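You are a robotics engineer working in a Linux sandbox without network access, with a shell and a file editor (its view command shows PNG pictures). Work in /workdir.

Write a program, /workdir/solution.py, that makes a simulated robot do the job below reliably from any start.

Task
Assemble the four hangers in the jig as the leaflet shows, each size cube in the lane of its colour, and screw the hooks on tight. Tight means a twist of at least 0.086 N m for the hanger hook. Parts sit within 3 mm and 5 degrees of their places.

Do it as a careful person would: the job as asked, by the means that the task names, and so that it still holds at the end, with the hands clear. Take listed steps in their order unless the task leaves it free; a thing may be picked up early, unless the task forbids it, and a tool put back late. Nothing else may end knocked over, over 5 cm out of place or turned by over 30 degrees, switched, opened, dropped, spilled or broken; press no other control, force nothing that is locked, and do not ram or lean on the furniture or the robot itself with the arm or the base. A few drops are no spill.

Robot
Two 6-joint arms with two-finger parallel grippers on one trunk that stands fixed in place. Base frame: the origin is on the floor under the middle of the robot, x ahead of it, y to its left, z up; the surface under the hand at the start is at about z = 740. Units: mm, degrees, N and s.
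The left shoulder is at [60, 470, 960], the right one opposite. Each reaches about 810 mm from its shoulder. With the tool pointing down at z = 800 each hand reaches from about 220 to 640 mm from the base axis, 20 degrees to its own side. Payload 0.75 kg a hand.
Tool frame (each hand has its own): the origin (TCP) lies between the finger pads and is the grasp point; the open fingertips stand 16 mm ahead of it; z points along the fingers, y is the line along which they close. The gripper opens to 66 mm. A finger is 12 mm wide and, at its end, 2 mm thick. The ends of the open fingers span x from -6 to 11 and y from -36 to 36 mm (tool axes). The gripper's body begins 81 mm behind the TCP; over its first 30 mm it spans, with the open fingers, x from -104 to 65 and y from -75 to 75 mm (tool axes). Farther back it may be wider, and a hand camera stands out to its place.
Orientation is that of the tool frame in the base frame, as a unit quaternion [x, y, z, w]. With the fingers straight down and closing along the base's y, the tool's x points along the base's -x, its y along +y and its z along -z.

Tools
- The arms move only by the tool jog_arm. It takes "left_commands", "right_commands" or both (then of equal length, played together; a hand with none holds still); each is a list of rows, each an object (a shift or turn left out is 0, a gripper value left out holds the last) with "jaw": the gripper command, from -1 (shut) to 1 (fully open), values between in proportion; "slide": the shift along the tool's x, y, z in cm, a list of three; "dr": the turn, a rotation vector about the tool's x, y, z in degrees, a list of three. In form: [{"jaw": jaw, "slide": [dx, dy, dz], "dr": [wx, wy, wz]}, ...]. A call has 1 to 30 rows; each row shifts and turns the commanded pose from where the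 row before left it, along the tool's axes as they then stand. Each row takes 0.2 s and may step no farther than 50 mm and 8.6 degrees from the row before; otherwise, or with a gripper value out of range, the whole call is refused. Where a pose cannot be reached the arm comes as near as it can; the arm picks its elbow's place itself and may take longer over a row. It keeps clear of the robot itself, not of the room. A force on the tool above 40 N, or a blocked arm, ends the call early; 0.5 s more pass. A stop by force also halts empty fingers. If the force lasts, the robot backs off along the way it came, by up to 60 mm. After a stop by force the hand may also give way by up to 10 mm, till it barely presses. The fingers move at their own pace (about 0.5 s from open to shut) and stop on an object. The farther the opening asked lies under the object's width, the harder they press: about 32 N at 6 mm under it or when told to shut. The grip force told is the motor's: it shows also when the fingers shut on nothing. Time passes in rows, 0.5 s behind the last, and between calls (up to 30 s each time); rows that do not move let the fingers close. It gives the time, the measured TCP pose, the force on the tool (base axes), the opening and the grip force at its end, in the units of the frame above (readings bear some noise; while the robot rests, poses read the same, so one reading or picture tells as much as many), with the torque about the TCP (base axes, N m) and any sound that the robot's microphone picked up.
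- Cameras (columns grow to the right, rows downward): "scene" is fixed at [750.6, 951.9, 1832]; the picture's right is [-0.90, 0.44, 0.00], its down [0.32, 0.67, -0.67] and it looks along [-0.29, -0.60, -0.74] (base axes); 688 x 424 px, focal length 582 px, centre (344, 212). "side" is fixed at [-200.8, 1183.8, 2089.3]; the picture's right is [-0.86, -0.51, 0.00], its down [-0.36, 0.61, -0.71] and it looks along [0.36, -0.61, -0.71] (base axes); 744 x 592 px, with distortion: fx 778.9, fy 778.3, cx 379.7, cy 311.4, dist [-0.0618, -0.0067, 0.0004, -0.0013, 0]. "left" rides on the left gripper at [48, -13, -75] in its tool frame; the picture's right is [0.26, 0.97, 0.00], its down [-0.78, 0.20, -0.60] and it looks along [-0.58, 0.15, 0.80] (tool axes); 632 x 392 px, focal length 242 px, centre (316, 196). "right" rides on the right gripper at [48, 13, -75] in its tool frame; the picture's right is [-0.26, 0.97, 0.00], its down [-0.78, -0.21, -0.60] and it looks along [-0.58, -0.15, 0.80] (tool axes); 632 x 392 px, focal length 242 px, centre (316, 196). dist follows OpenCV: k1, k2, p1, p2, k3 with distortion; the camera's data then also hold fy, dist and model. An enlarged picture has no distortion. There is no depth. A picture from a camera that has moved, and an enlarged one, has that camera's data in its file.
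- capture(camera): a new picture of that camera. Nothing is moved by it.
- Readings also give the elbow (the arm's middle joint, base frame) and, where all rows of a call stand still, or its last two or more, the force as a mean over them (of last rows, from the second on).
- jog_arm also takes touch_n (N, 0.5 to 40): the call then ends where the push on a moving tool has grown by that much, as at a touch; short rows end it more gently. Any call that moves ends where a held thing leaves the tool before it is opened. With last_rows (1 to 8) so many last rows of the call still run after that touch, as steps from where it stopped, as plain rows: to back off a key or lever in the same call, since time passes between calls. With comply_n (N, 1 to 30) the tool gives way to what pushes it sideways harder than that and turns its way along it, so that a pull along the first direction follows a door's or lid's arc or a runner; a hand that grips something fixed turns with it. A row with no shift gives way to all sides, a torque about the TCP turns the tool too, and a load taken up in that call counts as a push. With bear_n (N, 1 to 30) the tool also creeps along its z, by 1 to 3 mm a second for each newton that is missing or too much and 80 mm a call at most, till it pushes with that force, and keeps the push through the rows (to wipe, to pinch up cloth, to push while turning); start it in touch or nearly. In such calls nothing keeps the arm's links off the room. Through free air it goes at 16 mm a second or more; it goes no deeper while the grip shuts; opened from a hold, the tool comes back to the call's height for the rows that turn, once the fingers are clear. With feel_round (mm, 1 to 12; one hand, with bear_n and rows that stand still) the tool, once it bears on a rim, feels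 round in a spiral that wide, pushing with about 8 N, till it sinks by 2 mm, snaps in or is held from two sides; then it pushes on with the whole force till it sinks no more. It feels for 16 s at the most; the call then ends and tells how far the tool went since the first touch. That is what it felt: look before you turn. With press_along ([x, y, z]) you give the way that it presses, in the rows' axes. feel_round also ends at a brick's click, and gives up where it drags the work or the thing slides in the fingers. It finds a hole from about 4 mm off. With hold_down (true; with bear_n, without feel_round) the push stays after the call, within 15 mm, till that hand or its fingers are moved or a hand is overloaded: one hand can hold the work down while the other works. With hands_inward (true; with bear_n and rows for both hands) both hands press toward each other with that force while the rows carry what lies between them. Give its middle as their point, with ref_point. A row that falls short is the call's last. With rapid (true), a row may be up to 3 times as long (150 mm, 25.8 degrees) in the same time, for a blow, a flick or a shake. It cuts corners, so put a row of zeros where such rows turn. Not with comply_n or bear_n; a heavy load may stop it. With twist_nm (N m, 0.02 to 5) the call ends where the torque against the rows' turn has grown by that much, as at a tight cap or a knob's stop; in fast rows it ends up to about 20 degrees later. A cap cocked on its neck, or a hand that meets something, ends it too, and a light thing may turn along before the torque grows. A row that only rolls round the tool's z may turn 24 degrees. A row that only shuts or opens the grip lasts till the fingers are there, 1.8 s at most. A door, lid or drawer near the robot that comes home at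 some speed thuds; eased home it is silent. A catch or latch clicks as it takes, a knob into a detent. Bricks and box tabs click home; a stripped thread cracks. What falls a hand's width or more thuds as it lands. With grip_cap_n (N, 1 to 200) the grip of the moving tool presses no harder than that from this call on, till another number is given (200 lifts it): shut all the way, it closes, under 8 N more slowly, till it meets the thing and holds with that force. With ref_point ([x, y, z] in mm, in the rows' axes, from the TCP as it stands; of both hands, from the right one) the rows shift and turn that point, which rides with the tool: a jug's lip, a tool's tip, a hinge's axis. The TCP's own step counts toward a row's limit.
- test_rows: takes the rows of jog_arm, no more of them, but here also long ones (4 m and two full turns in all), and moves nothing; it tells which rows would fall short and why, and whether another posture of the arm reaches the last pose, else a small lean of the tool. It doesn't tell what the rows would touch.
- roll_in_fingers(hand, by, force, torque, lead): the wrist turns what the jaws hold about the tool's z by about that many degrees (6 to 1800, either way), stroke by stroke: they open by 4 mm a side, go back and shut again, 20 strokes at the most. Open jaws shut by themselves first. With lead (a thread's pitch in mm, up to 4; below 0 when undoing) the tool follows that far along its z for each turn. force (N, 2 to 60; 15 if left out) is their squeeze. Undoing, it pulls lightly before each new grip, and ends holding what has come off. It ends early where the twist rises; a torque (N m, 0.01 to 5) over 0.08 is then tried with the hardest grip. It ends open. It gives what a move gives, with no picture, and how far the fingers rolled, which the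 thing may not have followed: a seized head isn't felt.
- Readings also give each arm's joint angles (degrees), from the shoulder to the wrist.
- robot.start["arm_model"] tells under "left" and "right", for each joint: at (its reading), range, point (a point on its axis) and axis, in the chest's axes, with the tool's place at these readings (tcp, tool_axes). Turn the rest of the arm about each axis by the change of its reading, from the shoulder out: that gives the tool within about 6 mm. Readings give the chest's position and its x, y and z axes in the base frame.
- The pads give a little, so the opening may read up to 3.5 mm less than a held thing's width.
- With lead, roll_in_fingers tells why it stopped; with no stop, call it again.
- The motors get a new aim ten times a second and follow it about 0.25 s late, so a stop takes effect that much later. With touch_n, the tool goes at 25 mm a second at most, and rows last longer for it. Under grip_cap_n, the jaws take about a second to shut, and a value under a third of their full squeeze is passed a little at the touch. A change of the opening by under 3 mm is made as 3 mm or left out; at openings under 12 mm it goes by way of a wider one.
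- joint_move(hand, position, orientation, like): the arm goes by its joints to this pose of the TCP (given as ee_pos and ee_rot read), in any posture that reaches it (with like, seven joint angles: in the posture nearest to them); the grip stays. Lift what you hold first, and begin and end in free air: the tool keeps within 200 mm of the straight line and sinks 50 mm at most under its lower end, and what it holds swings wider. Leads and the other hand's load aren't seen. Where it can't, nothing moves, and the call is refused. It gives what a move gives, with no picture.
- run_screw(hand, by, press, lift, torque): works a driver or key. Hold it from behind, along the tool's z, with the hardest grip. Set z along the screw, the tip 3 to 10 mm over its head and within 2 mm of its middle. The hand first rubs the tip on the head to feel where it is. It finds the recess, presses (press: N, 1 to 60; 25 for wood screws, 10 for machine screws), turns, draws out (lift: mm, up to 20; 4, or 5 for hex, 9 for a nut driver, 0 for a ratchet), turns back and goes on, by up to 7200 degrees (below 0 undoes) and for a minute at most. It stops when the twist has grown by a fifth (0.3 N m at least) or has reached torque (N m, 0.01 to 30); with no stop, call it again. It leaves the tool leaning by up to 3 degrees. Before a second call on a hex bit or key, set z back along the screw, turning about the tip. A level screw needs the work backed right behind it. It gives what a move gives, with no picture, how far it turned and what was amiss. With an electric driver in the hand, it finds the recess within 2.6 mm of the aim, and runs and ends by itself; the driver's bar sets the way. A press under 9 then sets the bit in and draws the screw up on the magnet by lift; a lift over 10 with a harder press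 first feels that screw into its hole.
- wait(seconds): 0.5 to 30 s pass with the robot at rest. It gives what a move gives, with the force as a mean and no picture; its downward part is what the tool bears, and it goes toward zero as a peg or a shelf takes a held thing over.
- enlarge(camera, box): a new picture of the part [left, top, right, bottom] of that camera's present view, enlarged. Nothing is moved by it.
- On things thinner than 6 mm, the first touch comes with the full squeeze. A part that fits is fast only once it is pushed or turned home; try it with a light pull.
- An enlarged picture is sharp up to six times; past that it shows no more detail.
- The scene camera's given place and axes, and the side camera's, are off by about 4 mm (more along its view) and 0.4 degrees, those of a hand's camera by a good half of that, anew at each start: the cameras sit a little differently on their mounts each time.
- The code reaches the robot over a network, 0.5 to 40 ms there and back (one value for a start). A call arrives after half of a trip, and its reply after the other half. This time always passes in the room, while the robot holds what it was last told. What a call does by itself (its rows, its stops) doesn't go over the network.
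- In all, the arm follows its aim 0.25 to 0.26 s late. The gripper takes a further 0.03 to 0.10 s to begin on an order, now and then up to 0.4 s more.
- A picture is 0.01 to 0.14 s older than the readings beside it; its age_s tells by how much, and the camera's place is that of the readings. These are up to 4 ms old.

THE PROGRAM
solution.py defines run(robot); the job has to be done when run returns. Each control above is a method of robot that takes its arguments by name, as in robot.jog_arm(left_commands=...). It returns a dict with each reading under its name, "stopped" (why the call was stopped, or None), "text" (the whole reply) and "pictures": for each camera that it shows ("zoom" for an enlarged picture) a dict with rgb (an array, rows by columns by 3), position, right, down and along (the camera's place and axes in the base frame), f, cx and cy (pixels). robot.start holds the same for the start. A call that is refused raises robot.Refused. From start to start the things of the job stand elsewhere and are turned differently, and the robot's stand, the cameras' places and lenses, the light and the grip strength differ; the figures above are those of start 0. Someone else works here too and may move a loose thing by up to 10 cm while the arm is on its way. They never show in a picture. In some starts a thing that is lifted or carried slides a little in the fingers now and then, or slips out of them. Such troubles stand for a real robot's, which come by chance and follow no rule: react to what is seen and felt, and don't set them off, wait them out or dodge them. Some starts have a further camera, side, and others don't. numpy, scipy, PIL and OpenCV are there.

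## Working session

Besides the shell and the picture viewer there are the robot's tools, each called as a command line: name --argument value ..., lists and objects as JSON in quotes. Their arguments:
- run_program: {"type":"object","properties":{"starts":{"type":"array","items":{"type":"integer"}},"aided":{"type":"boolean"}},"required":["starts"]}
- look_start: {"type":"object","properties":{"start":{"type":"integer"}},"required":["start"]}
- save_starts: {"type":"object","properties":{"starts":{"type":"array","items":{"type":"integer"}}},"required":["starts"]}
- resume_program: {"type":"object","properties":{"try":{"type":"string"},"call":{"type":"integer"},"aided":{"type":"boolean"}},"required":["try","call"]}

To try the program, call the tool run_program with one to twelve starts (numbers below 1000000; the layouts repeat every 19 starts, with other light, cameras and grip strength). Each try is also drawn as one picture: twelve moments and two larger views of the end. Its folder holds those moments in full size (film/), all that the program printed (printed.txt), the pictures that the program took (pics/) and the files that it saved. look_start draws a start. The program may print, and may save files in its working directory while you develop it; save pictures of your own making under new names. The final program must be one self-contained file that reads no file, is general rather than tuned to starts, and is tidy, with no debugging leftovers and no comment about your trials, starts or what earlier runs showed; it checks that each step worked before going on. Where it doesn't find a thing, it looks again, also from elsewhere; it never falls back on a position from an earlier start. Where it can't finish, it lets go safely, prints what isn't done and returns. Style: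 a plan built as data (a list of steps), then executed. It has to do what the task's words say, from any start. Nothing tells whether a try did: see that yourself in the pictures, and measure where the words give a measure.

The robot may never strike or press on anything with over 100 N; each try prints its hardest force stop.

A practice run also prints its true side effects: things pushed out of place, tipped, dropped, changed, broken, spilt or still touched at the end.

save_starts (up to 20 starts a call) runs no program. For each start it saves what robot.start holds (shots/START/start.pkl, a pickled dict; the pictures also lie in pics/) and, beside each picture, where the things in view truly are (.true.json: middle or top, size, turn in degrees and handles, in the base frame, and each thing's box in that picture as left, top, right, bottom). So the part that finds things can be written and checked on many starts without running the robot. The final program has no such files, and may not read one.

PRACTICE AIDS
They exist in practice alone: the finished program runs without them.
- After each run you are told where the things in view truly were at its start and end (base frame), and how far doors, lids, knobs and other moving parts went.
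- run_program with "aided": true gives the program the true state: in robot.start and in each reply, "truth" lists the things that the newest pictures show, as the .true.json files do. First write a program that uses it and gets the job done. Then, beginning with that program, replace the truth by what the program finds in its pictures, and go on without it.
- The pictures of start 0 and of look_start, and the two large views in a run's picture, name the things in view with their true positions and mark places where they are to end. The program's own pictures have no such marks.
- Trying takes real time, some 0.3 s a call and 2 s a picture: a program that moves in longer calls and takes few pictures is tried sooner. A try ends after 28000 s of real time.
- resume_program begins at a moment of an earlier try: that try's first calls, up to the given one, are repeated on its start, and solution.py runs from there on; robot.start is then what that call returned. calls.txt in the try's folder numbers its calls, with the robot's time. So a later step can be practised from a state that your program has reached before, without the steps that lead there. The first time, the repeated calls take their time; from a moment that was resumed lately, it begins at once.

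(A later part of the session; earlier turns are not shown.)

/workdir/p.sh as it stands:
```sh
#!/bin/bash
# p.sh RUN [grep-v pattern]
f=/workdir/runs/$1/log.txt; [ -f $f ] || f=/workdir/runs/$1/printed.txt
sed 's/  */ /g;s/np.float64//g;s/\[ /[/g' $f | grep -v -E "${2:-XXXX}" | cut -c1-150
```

```bash
cd /workdir; cat src/60_plan.py src/65_eyes.py
```

```text
# ---------------------------------------------------------------- choosing grips

TIP = np.array([2.5, 0.0, 16.0])        # the middle of the fingertips, in the tool frame
STEEPEST = 63 * RAD
LIFT, HEADROOM = 25.0, 17.0             # straight up out of a rack; above a stud before coming down


def grip(point, R, depth):
    """The tool pose with these axes at which the fingertips reach that far beyond the point."""
    return pose(R, point + depth * R[:, 2] - R @ TIP)


def backed(T, distance):
    """The hand drawn back, halfway between its own axis and straight up."""
    return shifted(T, distance * unit(UP - T[:3, 2]))


@dataclass
class Handling:
    """How a kind of part is taken and set down."""
    grips: list             # tool poses in the part's frame, each with a cost
    alike: list             # turns that leave the part as it was
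    width: float            # between the pads
    opening: float          # of the jaws, on the way in and out
    hover: float            # from how far the hand comes in
    entry: float            # how far above its place the part meets the stud or slot
    lead: tuple             # the point of the part that meets it
    play: float             # how far off that may be
    slide: float            # how far the part may slide in the fingers and still be carried
    wiggles: list           # nudges that free it where it catches


def nudges(axis, sizes):
    return [np.eye(6)[axis] * size * side * (RAD if axis > 2 else 1) for size in sizes for side in (-1, 1)]


HANDLING = {
    'bar': Handling([(grip((0, 0, 72), hand_axes(h, t), 8), 0) for h in degrees(0, 170, 10) for t in degrees(0, 60, 7.5)],
                    spins(2), 5, 24, 50, BLOCK_TOP + 8, (0, 0, 0), 1.8, 16, nudges(1, [3.5]) + nudges(5, [1.5])),
    'yoke': Handling([(grip((0, -y, z), hand_axes(90 * RAD, t), 9), (y - 15) ** 2 / 2000)
                      for y, z in ((15, 47), (30, 43), (45, 36), (60, 30)) for t in degrees(-30, 60, 5)],
                     spins(2), 14, 32, 50, STUD_TOP - BAR_TOP - 34, (0, 0, 34), 0.9, 9, nudges(5, [1.3, 2.6]) + nudges(3, [2.5])),
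    'cube': Handling([(grip((0, 0, 0), hand_axes(0, t), 3.5), 0) for t in degrees(-175, 180, 5)]
                     + [(grip((0, 0, 0), rot_x(side * 90 * RAD) @ hand_axes(0, t), 3.5), 0)
                        for side in (-1, 1) for t in degrees(0, 80, 10)],
                     spins(4), 16, 27, 50, STUD_TOP - YOKE_TOP, (0, 0, -8), 0.9, 5, nudges(0, [1.5]) + nudges(1, [1.5])),
    'hook': Handling([(grip((0, 0, 9), hand_axes(h, t), 4), 0) for h in (0, math.pi) for t in degrees(-30, 55, 5)],
                     spins(1), 13, 28, 85, STUD_TOP - CUBE_TOP, (0, 0, 0), 0.8, 6, []),
}


def reach_cost(arm, T, *near):
    """What it costs the arm to bring the tool to T, and from there to some poses nearby."""
    tilt = math.acos(np.clip(-T[2, 2], -1, 1))
    postures = []
    for X in (T, *near):
        q = arm.joints(X) if tilt < STEEPEST else None
        if q is None or postures and abs(q - postures[0]).max() > 45 * RAD:
            return math.inf
        postures.append(q)
    return 1.5 * max(map(arm.strain, postures)) + 0.4 * (tilt / STEEPEST) ** 2


def squeeze_cost(room, T, opening, hover):
    """What it costs to bring the open hand in to T past the obstacles."""
    points = apply(T, hand_points(opening))
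    fingers, body = points[:-len(HAND_BODY)], points[-len(HAND_BODY):]
    body_room = room.clearance(body, 20)
    if body_room < 6 or room.clearance(fingers, 2) < 1.5:
        return math.inf
    way = [room.clearance(fingers + 5 * UP, 7)] + [room.clearance(apply(backed(T, share * hover), hand_points(opening)), 7)
                                                   for share in (0.3, 0.6)]
    return math.inf if min(way) < 1.5 else 2 * (1 - body_room / 20) ** 2 + 3 * (1 - min(way) / 7) ** 2


def grip_costs(arm, how, poses, rise, room=None, wanted=None):
    """For each grip, its least cost with the part at one of the poses, and that pose."""
    costs, chosen = np.full(len(how.grips), math.inf), [None] * len(how.grips)
    for index, (G, extra) in enumerate(how.grips):
        if wanted is not None and not wanted[index]:
            continue
        options = sorted(((reach_cost(arm, P @ G, backed(P @ G, how.hover), raised(P @ G, rise)) + extra / 2, k)
                          for k, P in enumerate(poses)))
        for cost, k in options:
            if cost < costs[index]:
                cost += squeeze_cost(room, poses[k] @ G, how.opening, how.hover) if room else 0
            if cost < costs[index]:
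                costs[index], chosen[index] = cost, poses[k]
    return costs, chosen


@dataclass
class Leg:
    """One carry: an arm takes the part, lying at start, with a grip, and sets it down at goal."""
    arm: Arm
    start: np.ndarray
    grip: np.ndarray
    goal: np.ndarray
    last: bool
    cost: float             # of the whole way, later legs included


def first_leg(cell, part, goals, stops=()):
    """The first leg of the cheapest way to one of the goals, by way of the stops where the part may change hands."""
    how = HANDLING[part.kind]
    room = cell.scenery(part)

    def station(poses, rise):
        found = [grip_costs(arm, how, poses, rise, room) for arm in cell.arms]
        return np.concatenate([costs for costs, _ in found]), [T for _, chosen in found for T in chosen]

    stations = ([station([part.pose @ A for A in how.alike], LIFT), station(goals, how.entry + HEADROOM)]
                + [station([T @ A for A in how.alike], LIFT + HEADROOM) for T in stops])
    costs = np.array([costs for costs, _ in stations])
    legs = (costs[:, None] + costs[None]).min(2) + 1.5
    to_go = np.where(np.arange(len(stations)) == 1, 0, math.inf)
    for _ in range(2):
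        to_go[2:] = (legs + to_go).min(1)[2:]
    target = int(np.argmin(legs[0] + to_go))
    cost = (legs[0] + to_go)[target]
    if cost == math.inf:
        return None
    best = int(np.argmin(costs[0] + costs[target]))
    arm, index = divmod(best, len(how.grips))
    return Leg(cell.arms[arm], stations[0][1][best], how.grips[index][0], stations[target][1][best], target == 1, cost)


def fork_pose(top, heading, tilt, roll):
    """The hand astride the top of a hook's loop, which lies on the axis of the last joint."""
    R = hand_axes(heading, tilt, roll)
    return pose(R, top - 5 * R[:, 2])


def fork_stance(arm, top, room=None):
    """Cost, heading and tilt of the best stance from which the hand can roll a hook through half a turn."""
    best = (math.inf, 0, 0)
    for tilt, turn in product(degrees(0, 45, 5), degrees(-45, 45, 15)):
        heading = arm.bearing(top) + turn
        poses = [fork_pose(top, heading, tilt, roll) for roll in degrees(-90, 120, 30)]
        cost = max(reach_cost(arm, T, backed(T, 35)) for T in poses[::len(poses) - 1])
        if room and cost < best[0]:
            free = min(room.clearance(arm.points(T, 66), 20) for T in poses)
            cost += math.inf if free < 5 else 2 * (1 - free / 20) ** 2
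        best = min(best, (cost, heading, tilt))
    return best


def far_lane_cost(arm, jig):
    """What the hardest lane costs the arm that sets the yokes and the hooks, with the jig at this pose."""
    lane = max((jig @ pose(p=(x, 0, 0)) for x in LANES.values()), key=lambda T: np.linalg.norm(T[:3, 3] - arm.shoulder))
    return (grip_costs(arm, HANDLING['yoke'], [raised(lane, BAR_TOP) @ A for A in spins(2)], 60)[0].min()
            + grip_costs(arm, HANDLING['hook'], [raised(lane, CUBE_TOP) @ A for A in spins(24)], 25)[0].min()
            + fork_stance(arm, apply(lane, (0, 0, CUBE_TOP + LOOP_TOP)))[0])


# ---------------------------------------------------------------- looking

PADS = TIP - 5 * UP         # where a part lies between the fingers, in the tool frame
ROUND = ('bar', 'hook')     # are held by a round stem
CLOSE_UPS = {'bar': ((0, 0, 70), 70), 'yoke': ((0, 0, 52), 55), 'cube': ((0, 0, 0), 40), 'hook': ((0, 0, 14), 48)}


def area(low, high, spacing):
    return np.stack(np.meshgrid(*[np.arange(a, b, spacing) for a, b in zip(low, high)], [0]), -1).reshape(-1, 3)


def among(point, places):
    return np.linalg.norm(places - point, axis=1).min() < 15


def neighbours(part):
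    """The poses of the parts that would stand next to this one in its rack."""
    step = np.array([0, 68, 0] if part.kind == 'hook' else [55, 0, 0])
    return [part.pose @ pose(p=side * step) for side in (-1, 1)]


def squared(kind, hold, up):
    """A frame between the pads, with its z against the way that the part would slide; and the hold, set square to the pads."""
    axes = hold[:3, :3]
    if kind in ROUND:
        up = unit(axes[:, 2] * (1, 0, 1))
        turn = swing(axes[:, 2], up)
    else:
        face = axes[:, np.argmax(abs(axes[1]))]
        turn = swing(face, face * (0, 1, 0))
    return pose(rot_y(math.atan2(up[0], up[2])), PADS), pose(turn, PADS - turn @ PADS) @ hold


class Eyes:
    """Finds and measures things with the cameras on the hands."""

    def __init__(self, cell):
        self.cell = cell

    def screens(self, arm, *but):
        """What may hide a thing from the arm's camera."""
        held = [Thing(arm.load.kind, arm.tcp @ arm.hold)] if arm.load and arm.load not in but else []
        return held + [thing for thing in self.cell.things if thing not in (arm.load, self.cell.unknown, *but)]

    def pictures(self, arm, kind, T):
        point, span = CLOSE_UPS[kind]
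        return [look(arm, apply(T, point), span)] + ([] if kind == 'cube' else [look(arm)])

    def scout(self, arm, low, high, count):
        """Pictures of a patch of the table, each from the spot that shows the most of what has been seen the least."""
        cell = self.cell
        cell.make_room(arm)
        arm.jaws(66)
        places = cell.ground(area(low, high, 30)) + 12 * UP
        targets = cell.ground(area(low + 40, high, 90))
        options = cell.free_views(arm, [q for target in targets for q in viewpoints(
            arm, target, (0,), (0, 18, 36), (-40, 0, 40), (290,))])
        if not options:
            return
        fingers, room = Obstacles([fixture(np.eye(4), *finger_pieces(66))]), Obstacles(self.screens(arm))
        frame = View(arm.whole_view, arm.lens)
        shown = []
        for T in map(arm.tool, options):
            local = apply(inv(T), places)
            shown.append((frame.shows(frame.project(local), 15) & ~fingers.hide(frame.eye, local)
                          & ~room.hide(apply(T, frame.eye), places)) * ramp(np.linalg.norm(local - frame.eye, axis=1), 520, 330))
        shown, need = np.array(shown), np.ones(len(places))
        for _ in range(count):
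            ways = np.array([np.linalg.norm(q - arm.q) for q in options])
            best = int(np.argmax(shown @ need / (4 + ways)))
            need *= 1 - 0.85 * shown[best]
            shown[best] = 0
            cell.travel(arm, options[best])
            yield look(arm)

    def vacant(self, points):
        """Which of the points are clear of all that is known."""
        return self.cell.scenery(self.cell.unknown).distances(points) > 3

    def spot(self, arm, views, kind, colour, places):
        """The parts of that kind that the views show and that are not known yet."""
        if kind == 'cube':
            yield from self.spot_cubes(arm, views[-1], colour, places)
            return
        (line, _), _, _, height = SKELETONS[kind]
        guesses = [T for thing in self.cell.things if thing.kind == kind for T in neighbours(thing)]
        guesses += islice(scan(views, kind, places[self.vacant(places + height * UP)]), 8)
        while guesses:
            T = guesses.pop(0)
            if among(T[:3, 3], places) and self.vacant(apply(T, line[abs(line[:, 1]) < 85])).all():
                fit = track([Sight(view, T, self.screens(arm)) for view in views], SHAPES[kind],
                            (3, 4, 1, 0.3, 0.3, 8 if kind == 'hook' else 2.5))
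                if fit.share > 0.5:
                    log('   spot', kind, T[:3, 3], round(fit.share, 2), fit.sought)
                if fit.share > 0.57 and fit.agreeing > 30:
                    part = Thing(kind, nudged(T, fit.nudge))
                    guesses[:0] = neighbours(part)
                    yield part

    def spot_cubes(self, arm, view, colour, places):
        tried = []
        for middle, size in blobs(view, colour, TRAY_Z + 8):
            for _ in range(2):
                middle = view.hit(view.project(middle), self.cell.ground(middle[None])[0, 2] + 8)
            if (150 < size < 900 and all(np.linalg.norm(middle - other) > 10 for other in tried) and len(tried) < 4
                    and among(middle, places) and self.vacant(middle[None] + 9 * UP)[0]):
                tried.append(middle)
                T = measure_cube(look(arm, middle, 45), colour, middle, self.screens(arm))
                log('   spot cube', colour, middle, size, T is not None and T[:3, 2])
                if T is not None:
                    yield Thing('cube', T, colour)

    def search(self, arm, wanted, low, high, count):
        """Looks over a patch of the table for parts, given by kind and colour. Those found leave the list and are given."""
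        low, high = np.array(low, float), np.array(high, float)
        places, views, found = self.cell.ground(area(low, high, 3)), [], []
        for view in self.scout(arm, low, high, count) if wanted else ():
            views.append(view)
            for kind, colour in dict.fromkeys(wanted):
                for part in islice(self.spot(arm, views[-4:], kind, colour, places), wanted.count((kind, colour))):
                    wanted.remove((kind, colour))
                    found.append(part)
                    self.cell.things.append(part)
            if not wanted:
                break
        return found

    def survey(self):
        """Finds the parts: the bars and cubes with the left arm, the yokes and hooks with the right one."""
        cell, side = self.cell, self.cell.jig.place[1]
        cell.things = [thing for thing in cell.things if thing.kind in ('fixture', 'jig')]
        bars = self.search(cell.left, [('bar', '')] * 4, (300, side + 130), (690, side + 470), 6)
        if len(bars) < 4:
            raise Trouble('not all bars are to be seen')
        middle = np.mean([bar.place for bar in bars], axis=0) * (1, 1, 0)
        cell.bench = Thing('bench', flat_pose(middle, np.median([wrap(yaw_of(bar.pose), math.pi) for bar in bars])))
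        cell.things.append(cell.bench)
        wanted = [('cube', colour) for colour in COLOURS]
        self.search(cell.left, wanted, (210, side + 130), (740, 560), 8)
        others = [('yoke', '')] * 4
        yokes = self.search(cell.right, others, *apply(cell.bench.pose, [(-110, -735, 0), (110, -480, 0)])[:, :2], 8)
        if len(yokes) == 4:
            way = middle - np.mean([yoke.place for yoke in yokes], axis=0)
            cell.bench.pose = flat_pose(middle, math.atan2(-way[0], way[1]))
        others += [('hook', '')] * 4
        self.search(cell.right, others, *apply(cell.bench.pose, [(-210, -745, 0), (-110, -470, 0)])[:, :2], 8)
        if cell.unknown in cell.things:
            cell.things.remove(cell.unknown)
        log('bench', middle, yaw_of(cell.bench.pose) / RAD, 'missing', wanted + others)

    def seek(self, kind, colour, near):
        """Looks for a part round the place where it was last, then all over the table."""
        cell = self.cell
        arms = sorted(cell.arms, key=lambda arm: np.linalg.norm(arm.shoulder - near))
        patches = [(arms[0], near[:2] - 135, near[:2] + 135, 5)]
        for arm in arms:
            side = np.sign(arm.shoulder[1])
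            patches += [(arm, (215, min(a * side, b * side)), (740, max(a * side, b * side)), 6)
                        for a, b in ((-60, 260), (240, 590 if side > 0 else 600))]
        if not any(self.search(arm, [(kind, colour)], *patch) for arm, *patch in patches):
            raise Trouble(f'the {kind} is not to be seen')

    def lose(self, part):
        """Forgets a part that is not where it was, and looks for it."""
        self.cell.things.remove(part)
        self.seek(part.kind, part.colour, part.place)

    def measure(self, arm, part, spread):
        """Corrects the pose of a standing part. Tells whether it is there."""
        level, screens = flat_pose(part.place, 0), self.screens(arm, part)
        views = self.pictures(arm, part.kind, part.pose)
        pieces = part.pieces[:1] if part.kind == 'cube' else part.pieces
        fit = track([Sight(view, level, screens) for view in views], [piece.moved(inv(level) @ part.pose) for piece in pieces], spread)
        log('   measure', part.kind, fit.nudge[:3], fit.nudge[3:] / RAD, round(fit.share, 2), fit.sought)
        if fit.share < 0.5 or fit.agreeing < 15:
            return False
        part.pose = nudged(level, fit.nudge) @ inv(level) @ part.pose
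        if part.kind == 'cube':
            part.pose = way_up(views[0], part.pose, part.colour)
        return True

    def check_hold(self, arm):
        """Measures how the part lies in the fingers: as it was taken, or slid down by more or less."""
        part = arm.load
        views, screens = self.pictures(arm, part.kind, arm.tcp @ arm.hold), self.screens(arm, part)

        def trial(hold, drop, across, down, turn):
            frame, hold = squared(part.kind, hold, arm.tcp[2, :3])
            local = raised(inv(frame) @ hold, -drop)
            fit = track([Sight(view, arm.tcp @ frame, screens) for view in views], [piece.moved(local) for piece in part.pieces],
                        (across, 0.7, down, 0.5, turn, 4 if part.kind in ROUND else 0.5))
            return fit, nudged(frame, fit.nudge) @ local

        still = trial(arm.grasp, 0, 0.7, 0.7, 0.7)
        slides = [trial(arm.grasp, *guess) for guess in ((4, 1, 3, 3), (11, 1.5, 3.5, 5), (19, 2, 3.5, 7))]
        if gap(arm.grasp, arm.hold)[0] > 3:
            slides.append(trial(arm.hold, 0, 1.5, 2, 3))
        slid = max(slides, key=lambda pair: pair[0].score)
        fit, hold = slid if slid[0].score > still[0].score + 0.08 else still
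        log('   hold', part.kind, (inv(arm.grasp) @ hold)[:3, 3], rotvec((inv(arm.grasp) @ hold)[:3, :3]) / RAD, round(still[0].share, 2), round(slid[0].share, 2), fit.sought, arm.opening, 'SLID' * (fit is slid[0]))
        if fit.share > 0.42:
            arm.hold = hold

    def measure_lane(self, arm):
        """How the jig is displaced from where it is thought to be, as the arm sees it from here."""
        jig = self.cell.jig
        screens = self.screens(arm, jig) + [Thing('jig', jig.pose, pieces=jig.pieces[1:])]
        view = look(arm)
        fit = track([kind(view, jig.pose, screens) for kind in (Sight, LabelSight)], PATCHES, (1.5, 1.5, 0.7, 0.2, 0.2, 0.4))
        log('   lane', fit.nudge[:3], fit.nudge[3:] / RAD, round(fit.share, 2), fit.sought)
        return apply(nudged(jig.pose, fit.nudge) @ inv(jig.pose), arm.tcp[:3, 3] * (1, 1, 0) + FLOOR_Z * UP) - arm.tcp[:3, 3] * (1, 1, 0) - FLOOR_Z * UP

    def measure_stud(self, arm, bar):
        """How the stud's tip is displaced from where it is thought to be, seen past the held part from both sides."""
        tip, above = raised(bar.pose, STUD_TOP), arm.tcp
        ahead = unit((tip[:3, 3] - (above @ arm.lens)[:3, 3]) * (1, 1, 0))
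        carried = Obstacles([fixture(np.eye(4), *finger_pieces(arm.opening + 1.5)), Thing(arm.load.kind, arm.hold)])
        marks = apply(tip, np.r_[ring(5, 1, 8), ring(5, -8, 8)])
        room, sights = self.cell.obstacles(arm), []
        offsets = sorted(product(range(4, 50, 7), range(-12, 50, 9), (2, 16, 32)), key=lambda d: math.dist(d, (24, 6, 0)))
        for side in (-1, 1):
            for aside, forward, rise in offsets:
                T = shifted(above, side * aside * np.cross(UP, ahead) + forward * ahead + rise * UP)
                if (not carried.hide(arm.lens[:3, 3], apply(inv(T), marks)).any() and arm.joints(T) is not None
                        and room.clearance(arm.points(T)) > 6):
                    arm.glide(T, step=14, rest=2)
                    sights.append(Sight(look(arm, tip[:3, 3] - 6 * UP, 30), tip, self.screens(arm, bar)))
                    break
        stud = [rod((0, 0, -24), (0, 0, -10), 2.5), bar.pieces[-1].moved(pose(p=-STUD_TOP * UP))]
        for doubt in (2, 5) if sights else ():
            fit = track(sights, stud, (doubt, doubt, 0.8, 1, 1, 0.01))
            log('   stud', fit.nudge[:3], fit.nudge[3:] / RAD, round(fit.share, 2), fit.sought, len(sights))
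            if fit.share > 0.4:
                return tip[:3, :3] @ fit.nudge[:3]
        raise Trouble('the stud is not to be seen')

    def measure_jig(self, arm):
        """Finds the jig anew, after it has moved."""
        cell, jig = self.cell, self.cell.jig
        sights = []
        for view in self.scout(arm, jig.place[:2] - 130, jig.place[:2] + 130, 4):
            found = measure_empty_jig(view)
            if found:
                T = flat_pose((*found[0][:2, 3], FLOOR_Z), yaw_of(found[0]))
                sights += [kind(view, T, [Thing('jig', T, pieces=jig.pieces[1:])]) for kind in (Sight, LabelSight)]
                fit = track(sights, PATCHES, (4, 4, 0.1, 0.01, 0.01, 1.5))
                jig.pose = nudged(T, fit.nudge)
                log('   jig', jig.place, yaw_of(jig.pose) / RAD, round(fit.share, 2))
                return
        raise Trouble('the jig is not to be seen')
```

```bash
cd /workdir; ls old/v1; grep -n "def put" -A48 old/v1/70_hands.py; cat /tmp/sub.py; cat dev/lib.py
```

```text
dev
src
def sub(f,a,b):
    f='/workdir/'+f;s=open(f).read();assert s.count(a)==1,(f,a,s.count(a));open(f,'w').write(s.replace(a,b))
def cut(f,a,b,new):
    f='/workdir/'+f;s=open(f).read();i=s.index(a);j=s.index(b,i) if b else len(s);open(f,'w').write(s[:i]+new+s[j:])
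import glob,pickle,json,sys,time,os
from PIL import Image
for _f in sorted(glob.glob('/workdir/src/*.py')): exec(compile(open(_f).read(),_f,'exec'))
np.set_printoptions(precision=2,suppress=True,linewidth=180)
def loadpic(p):
    c=json.load(open(p[:-4]+'.json'));c['rgb']=np.array(Image.open(p).convert('RGB'));return c
def overlay(view,items,scale=1,gamma=1):
    im=cv2.resize((255*(view.rgb[...,::-1]/255)**gamma).astype(np.uint8),None,fx=scale,fy=scale,interpolation=cv2.INTER_CUBIC)
    for it in items:
        pieces,T=it[:2];col=it[2] if len(it)>2 else (255,0,255)
        P,n,o=outline(view,pieces,T,5/scale);P=P[~Obstacles([view.fingers]).hide(view.eye,apply(T,P))]
        for p in view.project(apply(T,P)): cv2.circle(im,tuple(np.round((p+.5)*scale-.5).astype(int)),0 if scale<2 else 1,col,-1)
    return im
def sheet(ims,out,cols=3):
    ims=list(ims);h=max(i.shape[0] for i in ims);w=max(i.shape[1] for i in ims)
    S=np.zeros((h*((len(ims)+cols-1)//cols),w*cols,3),np.uint8)
    for k,i in enumerate(ims): S[k//cols*h:k//cols*h+i.shape[0],k%cols*w:k%cols*w+i.shape[1]]=i
    cv2.imwrite(out,S)
def view_of(s):
    return View(dict(rgb=s['rgb'],f=s['f'],cx=s['c'][0],cy=s['c'][1]),s['pose'],Thing('f',s['tcp'],pieces=finger_pieces(s['opening']+(1.5 if 1<s['opening']<17 else 0))))
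def shots(run): return pickle.load(open(f'/workdir/runs/{run}/shots.pkl','rb'))
def rectify(v,T,xs,ys,res=.5):
    X,Y=np.meshgrid(np.arange(*xs,res),np.arange(*ys,res));P=apply(T,np.stack([X,Y,0*X],-1))
    im=sample(v.rgb,v.project(P));im[v.depth(P)<10]=0;return im[::-1,:,::-1].astype(np.uint8).copy()
def ticks(im,xs,ys,res,step=10):
    H=im.shape[0]
    for x in range(int(math.ceil(xs[0]/step))*step,int(xs[1]),step):
        for y in range(int(math.ceil(ys[0]/step))*step,int(ys[1]),step):
            p=(int(round((x-xs[0])/res)),H-1-int(round((y-ys[0])/res)));cv2.circle(im,p,1,(255,0,255) if x%50 or y%50 else (255,255,0),-1)
            if x%50==0 and y%50==0: cv2.putText(im,f'{x},{y}',(p[0]+2,p[1]-2),0,.35,(255,0,0),1)
    return im
def shape_fit(sets,make,p0,names=None,spread=(3,1,3,3,4,3),rounds=3,show=True):
    """sets: list of (list of sights, H) ; make(p)->pieces. Joint fit of shape parameters and one nudge per set."""
    p=np.array(p0,float)
    for it in range(rounds):
        rowsA=[];rowsb=[];xs=[];info=[]
        for k,(sights,H) in enumerate(sets):
            pcs=[q.moved(H) for q in make(p)];f=track(sights,pcs,spread);xs.append(f.nudge);info.append(f)
            for s in sights:
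                v=s.view;T=nudged(s.pose,f.nudge)
                P,n,pa=outline(v,pcs,T,3);ok=~Obstacles([v.fingers,*s.screens]).hide(v.eye,apply(T,P));P,n,pa=P[ok],n[ok],pa[ok]
                if len(P)<5: continue
                px=v.project(apply(T,P));per=v.f/v.depth(apply(T,P))
                off,st=steps_across(v,px,n,pa,np.maximum(.6*per,2.5));j=np.argmax(st*np.exp(-.5*(off/np.maximum(.3*per,1)[:,None])**2),1)
                off=off[np.arange(len(j)),j];st=st[np.arange(len(j)),j]
                J=slopes(lambda y:(v.project(apply(nudged(s.pose,y),P))*n).sum(1),f.nudge)
                Jp=np.zeros((len(P),len(p)))
                for a in range(len(p)):
                    q=p.copy();q[a]+=.1;P2,n2,pa2=outline(v,[u.moved(H) for u in make(q)],T,.7);px2=v.project(apply(T,P2))
                    d=np.linalg.norm(px[:,None]-px2[None],axis=2)+100*(n@n2.T<.8)+100*(pa[:,None]!=pa2[None]);m=d.argmin(1)
                    Jp[:,a]=((px2[m]-px)*n).sum(1)/.1*(d.min(1)<8)
                w=np.sqrt(st/(1+(off/np.maximum(.15*per,.7))**2))/.7
                A=np.zeros((len(P),len(p)+6*len(sets)));A[:,:len(p)]=Jp;A[:,len(p)+6*k:len(p)+6*k+6]=J
                rowsA.append(A*w[:,None]);rowsb.append(off*w)
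        sp=np.r_[np.ones(len(p)),np.tile(np.array(spread)*[1,1,1,RAD,RAD,RAD],len(sets))]/2
        A=np.vstack(rowsA+[np.diag(1/sp)]);b=np.r_[np.concatenate(rowsb),np.r_[p0-p,-np.concatenate(xs)]/sp]
        d=np.linalg.lstsq(A,b,rcond=None)[0];p=p+d[:len(p)];sd=np.sqrt(np.diag(np.linalg.inv(A.T@A)))[:len(p)]*2
        if show: print(it,p,'+-',sd,'rms',np.sqrt(np.mean((b-A@d)**2)).round(2))
    for f in info: print('   ',f.nudge[:3],f.nudge[3:]/RAD,round(f.share,2))
    return p,info
def held_set(ss):
    return [Sight(view_of(s),s['tcp']@pose(p=(2.5,0,11))) for s in ss],inv(pose(p=(2.5,0,11)))@ss[0]['hold']
def fits(run):
    out={}
    with open(f'/workdir/runs/{run}/fits.pkl','rb') as f:
        while True:
            try: r=pickle.load(f)
            except EOFError: return out
            r['run']=run;out[r['n']]=r
def unfold(r):
    P=lambda ps:[Piece(*p) for p in ps];S=[]
    for s in r['sights']:
        v=View(dict(rgb=cv2.imread(f"/workdir/runs/{r['run']}/fit_{s['file']}"),f=s['f'],cx=s['c'][0],cy=s['c'][1]),s['cam'],Thing('f',s['fingers'][0],pieces=P(s['fingers'][1])))
        S.append((LabelSight if s['label'] else Sight)(v,s['pose'],[Thing(k,T,pieces=p and P(p)) for k,T,p in s['screens']]))
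    return S,P(r['pieces']),r['spread']
def draw(s,pcs,x,text='',before=True):
    v=s.view;im=v.rgb[...,::-1].astype(np.uint8).copy()
    for y,col in ((0*x,(255,200,0)),(x,(255,0,255)))[0 if before else 1:]:
        T=nudged(s.pose,y);P=apply(T,outline(v,pcs,T,5)[0])
        if len(P):
            for p in v.project(P[~Obstacles([v.fingers,*s.screens]).hide(v.eye,P)]): cv2.circle(im,tuple(np.round(p).astype(int)),1,col,-1)
    cv2.putText(im,text,(4,385),0,.6,(0,255,255),2);return im
def show(run,ns,out='/tmp/s.png',cols=3,most=2,redo=False):
    F=fits(run);ims=[]
    for n in ns:
        r=F[n];S,pcs,sp=unfold(r);x,sh=r['nudge'],r['share']
        if redo: f=track(S,pcs,sp);x,sh=f.nudge,f.share
        ims+=[draw(s,pcs,x,f"{n} {r['who']} {sh:.2f}") for s in [s for s in S if type(s)==Sight][:most]]
    sheet(ims,out,cols)
def load_ck(path):
    import types
    m=types.ModuleType('<run_path>');m.__dict__.update(globals());sys.modules['<run_path>']=m
    class U(pickle.Unpickler):
        def persistent_load(s,p): return None
    (job,done),n,start=U(open('/workdir/runs/'+path,'rb')).load();return job
def scouts(run):
    out=[]
    with open(f'/workdir/runs/{run}/scouts.pkl','rb') as f:
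        while True:
            try: r=pickle.load(f)
            except EOFError: return out
            v=View(dict(rgb=r['rgb'],f=r['f'],cx=r['c'][0],cy=r['c'][1]),r['pose'],Thing('f',r['tcp'],pieces=finger_pieces(r['opening'])));v.call=r['call'];out.append(v)
log=lambda *a:print(*a)
def kabsch(a,b):
    ca,cb=a.mean(0),b.mean(0);U,_,V=np.linalg.svd((b-cb).T@(a-ca));R=U@np.diag([1,1,np.linalg.det(U@V)])@V;return pose(R,cb-R@ca)
def kind_of(pcs): return {7:'bar',15:'yoke',3:'cube',11:'hook'}.get(len(pcs))
def carries(run):
    F=fits(run);out=[];last=None
    for n,r in F.items():
        if r['who'] in('<genexpr>','check_hold','<listcomp>') and len(r['pieces']) in (7,15,3,11) and r['spread'][1]==.7:
            if last and last['call']==r['call']: continue
            if not last or any(F[k]['who']=='measure' for k in range(last['n'],n)): out.append([])
            out[-1].append(r);last=r
    return out
def hold_of(r):
    S,pcs,_=unfold(r);k=kind_of(pcs);tcp=S[0].view.fingers.pose
    return k,S,tcp,inv(tcp)@S[0].pose@kabsch(np.concatenate([p.corners for p in SHAPES[k]]),np.concatenate([p.corners for p in pcs])),pcs[0].paintgrep: old/v1/70_hands.py: No such file or directory
```

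```bash
cd /workdir; grep -n "def put" -A48 old/v1/src/70_hands.py; ls runs | tail -22; grep -h -A6 "^.* bar " runs/029_start13/log.txt | head -0; ./p.sh 029_start13 | sed -n 1,90p
```

```text
95:    def put(self, arm, goal, seat):
96-        """Sets the held part down at the goal: on the seat, which is the jig or a bar's stud, or on a bare top."""
97-        part, how = arm.load, HANDLING[arm.load.kind]
98-        entry = how.entry if seat else LIFT
99-        self.cell.travel(arm, arm.posture(raised(goal, entry + HEADROOM) @ inv(arm.hold)))
100-        self.check(arm)
101-        if seat:
102-            goal = shifted(goal, self.eyes.measure_lane(arm) if seat.kind == 'jig' else self.eyes.measure_stud(arm, seat))
103-            arm.glide(raised(goal, entry + 7) @ inv(arm.hold), learn=0.5, rest=1)
104-            self.check(arm)
105-            goal = self.thread(arm, goal)
106-            log('   after thread', self.check(arm))
107-        else:
108-            arm.settle(raised(goal, 5) @ inv(arm.hold))
109-        rest = THREAD if part.kind == 'hook' else 0
110-        for height in np.arange(entry - 16, rest + 2, -12):
111-            self.lower(arm, goal, height)
112-        for push in (2, 5, 9):
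113-            height = self.lower(arm, goal, rest - push) - rest
114-            log('   down', round(height, 1), self.miss(arm, goal), arm.force)
115-            if height < 1.5:
116-                break
117-        if height > 2.5:
118-            raise Trouble(f'the {part.kind} stops {height:.0f} mm short of its place')
119-        arm.glide(arm.tcp)
120-        arm.jaws(how.opening)
121-        arm.load, part.pose = None, raised(goal, rest)
122-        self.withdraw(arm, how.hover)
123-
124-    def swing_jig(self, arm, pivot, angle):
125-        """Slides the jig round a pivot, holding it by the end that is nearer to the arm."""
126-        jig = self.cell.jig
127-        end = np.sign(apply(inv(jig.pose), arm.shoulder)[1])
128-        goal = turned_about(jig.pose, pivot, angle)
129-        grips = [grip((x, 119 * end, 16), hand_axes(h, t), 4) for x in (-70, 0, 70) for h in (0, math.pi) for t in degrees(0, 40, 10)]
130-        room = self.cell.scenery(jig)
131-        G = min(grips, key=lambda G: abs(G[0, 3]) / 100 + sum(reach_cost(arm, T @ G, backed(T @ G, 50))
132-                                                              + squeeze_cost(room, T @ G, 46, 50) for T in (jig.pose, goal)))
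133-        self.come_to(arm, jig.pose @ G, 46, 50)
134-        self.close_in(arm, jig.pose @ G)
135-        arm.jaws(0)
136-        log('   jig grip', arm.opening)
137-        start = arm.tcp
138-        arm.follow([arm.posture(turned_about(start, pivot, share * angle)) for share in eased(12)], rest=2)
139-        log('   jig drag', arm.force, arm.moment, gap(arm.tcp, turned_about(start, pivot, angle)))
140-        arm.glide(arm.tcp)
141-        arm.jaws(46)
142-        moved = arm.tcp @ inv(start) @ jig.pose
143-        jig.pose = flat_pose((*moved[:2, 3], FLOOR_Z), yaw_of(moved))
018_start7
019_start10
019_start13
020_start0
020_start7
021_start0
022_start0
023_start7
024_start7
025_start0
025_start7
026_start7
027_start7
028_start7
029_start0
029_start13
029_start2
029_start3
029_start5
029_start9
030_start9
031_start9
 82 39 f32 misfits [3.1 3.6 2.4 0.8 2.7 2.5 3.5 1.5 5.5 1.6 1.9 3.5 3.3 3.7 2.4 4. ]
[calibrate call 39 t 82 cpu 6]
 89 44 f33 spot bar [603. 227.48 752. ] 0.72 248
 89 44 f34 spot bar [542.05 234.46 751.61] 0.75 248
 89 44 f35 spot bar [486.78 234.01 751.41] 0.82 228
 89 44 f37 spot bar [652.05 234.94 751.7 ] 0.69 220
 93 48 f40 spot cube red [391.47 327.3 760. ] 313.05764801288024 [-0. 0. 1.]
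 93 49 f43 spot cube yellow [600.26 275.47 760. ] 187.0305749028921 False
 93 50 f46 spot cube yellow [542.92 325.97 760. ] 539.6765194647014 False
 93 51 f49 spot cube yellow [375.87 190.38 760. ] 218.76720883138478 [-0.38 0.92 0. ]
 93 52 f52 spot cube green [361.24 340.62 760. ] 237.440003991127 [-0.01 0. 1. ]
 96 55 f55 spot cube blue [407.84 429.51 748. ] 205.48274283111095 [0. -0. 1.]
 102 59 f56 spot yoke [540.76 -362.92 752. ] 0.82 97
 102 59 f57 spot yoke [487.03 -369.35 752.42] 0.82 119
 102 59 f58 spot yoke [597.02 -367.98 752.33] 0.84 85
 102 59 f59 spot yoke [652.2 -368.01 752.45] 0.7 83
 104 62 f60 spot hook [407.51 -270.45 752. ] 0.73 62
 104 62 f61 spot hook [407.54 -340.43 752.17] 0.7 53
 104 62 f62 spot hook [407.46 -408.48 752.28] 0.73 47
 104 62 f63 spot hook [406.4 -476.69 752.45] 0.56 20
 108 64 f70 spot hook [406.4 -476.69 752.45] 0.65 81
 108 64 f70 bench [569.51 234.55 0. ] -3.667847413200234e-05 missing []
[survey call 64 t 108 cpu 10]
 108 64 f70 jig costs [2.75 1.95 inf 2.17 inf 2.42 inf 2.63 inf]
 117 70 f70 jig grip 29.8
 122 71 f70 jig drag [4.7 0.2 -2.8] [0.33 -0.26 0.48] ((7.544786951240603), (0.04237129536099533))
 130 77 f73 jig [504.18 -71.18 766.2 ] -4.201561886229149 0.79
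[jig call 77 t 130 cpu 11]
 130 77 f73 bar blue: left from [597.05 234.7 752.18] to [399.47 -63.49 766.2 ] tilt 23 22 cost 3.34
 141 82 f74 measure bar [-1.57 1.52 -2.26] [0.05 -0.21 -0.03] 0.71 539
 143 85 f75 measure bar [0.01 -0.31 -0.92] [-0.01 0.08 -0.1 ] 0.71 611
 148 91 f77 hold bar [-0.06 -0.21 -0.78] [0.11 -0.91 0.24] 0.78 0.78 611 3.8 
 154 94 f79 hold bar [0.04 0.12 1.62] [0.06 0.99 0.19] 0.77 0.77 626 3.8 
 154 95 f80 lane [0.48 0.05 -0.48] [-0.08 -0.26 0.23] 0.74 147
 156 98 f82 hold bar [-0.1 -0.04 0.45] [0.07 0.16 0.06] 0.77 0.77 611 3.8 
 158 100 f82 peck [0. 0.] [-0.82 1.34 -7.76] [-1.3 2.3 -0.2]
 158 102 f84 hold bar [-0.09 -0.06 0. ] [0.16 -0.62 -0.11] 0.75 0.76 605 3.8 
 161 104 f84 down -0.6 [0.88 -1.02 -0.6 ] [0.9 1. 5.7]
 165 109 f85 measure bar [1.69 -1.49 -0.05] [-0.71 -1.03 -0.31] 0.75 592
 165 109 f85 bar blue: right from [400.79 -64.05 767.71] to [608.9 -78.87 766.2 ] tilt 31 30 cost 1.73
 176 114 f86 measure bar [-0.17 0.83 -0.94] [0.4 0.26 0.15] 0.76 490
 179 117 f87 measure bar [0.12 0.54 -0.4 ] [0.08 0.17 0.09] 0.76 547
 183 123 f89 hold bar [0.46 0.28 -0.16] [-0.26 0.43 -0.35] 0.76 0.76 520 3.8 
 187 126 f91 hold bar [0.65 -0.1 -0.77] [-0.11 0.15 0.08] 0.73 0.73 515 3.8 
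 187 127 f92 lane [0.7 -0.98 0.31] [0.07 -0.04 -0.18] 0.89 29
 188 130 f94 hold bar [0.42 -0.08 -0.28] [-0.04 0.15 -0.03] 0.73 0.73 516 3.8 
 191 132 f94 peck [0. 0.] [-0.43 0.46 -4.99] [-0.7 -0.2 2.3]
 191 134 f96 hold bar [0.38 -0.06 -0.05] [-0.35 0.26 -0.52] 0.72 0.73 511 3.8 
 194 136 f96 down -1.1 [0.52 0.42 -1.13] [2.2 2.1 1.8]
 198 141 f97 measure bar [0.7 0.07 -1.23] [-0.14 -0.52 -0.12] 0.67 472
[bar_blue call 141 t 198 cpu 20]
 198 141 f97 bar green: left from [652.53 234.6 752.45] to [539.09 -73.75 766.2 ] tilt 45 45 cost 2.05
 208 146 f98 measure bar [-1.59 1.39 -2.39] [0.05 -0.27 0.38] 0.7 353
 211 149 f99 measure bar [-0.47 0.02 -0.7 ] [-0.11 0.13 -0.09] 0.63 402
 214 154 f101 hold bar [0.55 -0.13 -0.87] [0.01 -1.11 -0.03] 0.67 0.68 393 3.6 
 221 157 f103 hold bar [-0.22 -0.01 -0.12] [0.09 -0.22 -0.32] 0.68 0.69 402 3.6 
 221 158 f104 lane [0. 0. 0.] [0. 0. 0.] 0.0 4
 222 161 f106 hold bar [0.03 -0.01 1.17] [-0.25 0.85 0.35] 0.69 0.7 407 3.6 
 225 163 f106 peck [0. 0.] [0.22 0.96 -5.73] [-0.2 1. 1.3]
 225 165 f108 hold bar [-0.25 -0.03 0.27] [-0.16 0.06 0.05] 0.69 0.69 386 3.6 
 227 167 f108 down 0.2 [0.51 -0.66 0.15] [0.8 -1.2 0.6]
 231 172 f109 measure bar [1.18 -1.11 -2.21] [-0.24 -0.3 -0.15] 0.71 351
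[bar_green call 172 t 231 cpu 22]
 231 172 f109 bar yellow: left from [541.77 234.43 752.21] to [469.28 -68.62 766.2 ] tilt 38 38 cost 1.78
 237 176 f110 measure bar [-1.17 0.63 -1.38] [-0.07 0.36 -0.23] 0.65 440
 239 179 f111 measure bar [0.13 -0.35 -1.48] [-0.18 -0.12 0.08] 0.68 449
 243 184 f113 hold bar [-0.01 -0.27 -0.28] [0.09 -0.72 -1.42] 0.66 0.66 427 3.4 
 250 187 f115 hold bar [0.94 0.14 0.32] [-0.19 0.41 -0.14] 0.71 0.71 430 3.4 
 250 188 f116 lane [0.61 0.9 -0.85] [-0.1 0.25 0.28] 0.82 71
 251 191 f118 hold bar [0.59 0.14 0.04] [-0.38 0.27 0.01] 0.73 0.73 427 3.4 
 253 193 f118 peck [0. 0.] [0.1 -0.53 -4.82] [0.6 -1.1 1. ]
 253 195 f120 hold bar [0.58 0.1 -0.15] [-0.56 0.12 -0.02] 0.73 0.73 424 3.4 
 256 197 f120 down 8.0 [2.28 -6.57 8. ] [0.8 -2.4 5.3]
 258 198 f120 down -1.4 [1.1 -2.39 -1.38] [-0.6 0.2 2.3]
 262 203 f121 measure bar [0.73 -0.32 -1.22] [-0.4 -0.22 -0.29] 0.69 465
[bar_yellow call 203 t 262 cpu 25]
 262 203 f121 bar red: left from [486.71 234.48 752.17] to [399.47 -63.49 766.2 ] tilt 23 23 cost 1.6
 267 207 f122 measure bar [-1.2 1.92 -1.02] [-0.19 0.27 -0.16] 0.65 479
 269 210 f123 measure bar [-0.07 0.32 -0.44] [-0.16 0. 0.08] 0.63 480
 272 215 f125 hold bar [6.16 0.76 -10.41] [0.17 -2.59 -0.25] 0.54 0.62 360 3.8 SLID
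 279 218 f127 hold bar [-0.42 -0.09 -0.37] [0.4 -0.5 -0.31] 0.67 0.72 384 3.8 
 279 219 f128 lane [1.63 -1.03 -1.29] [-0.09 0.25 -0.29] 0.8 143
 280 222 f130 hold bar [-2.54 -0.65 8.99] [-0.01 2.9 0.49] 0.67 0.74 410 3.8 SLID
 283 224 f130 peck [0. 0.] [-0.69 0.62 -7.68] [-1.8 2. 1.9]
 283 226 f132 hold bar [-0.4 -0.1 0.23] [0.44 0.11 -0.48] 0.71 0.7 386 3.8 
 286 228 f132 down -1.1 [1.14 -0.3 -1.08] [-0.9 1.1 1.3]
 290 233 f133 measure bar [0.58 0.43 -0.02] [-1.25 -0.31 -0.43] 0.72 487
[bar_red call 233 t 290 cpu 27]
 290 233 f133 yoke blue: right from [542.02 -368.66 752.01] to [609.76 -79.7 778.2 ] tilt 45 45 cost 2.16
 302 238 f134 measure yoke [-0.22 -2.08 1.7 ] [-0.17 -0.1 -0.72] 0.77 406grep: runs/029_start13/log.txt: No such file or directory
```

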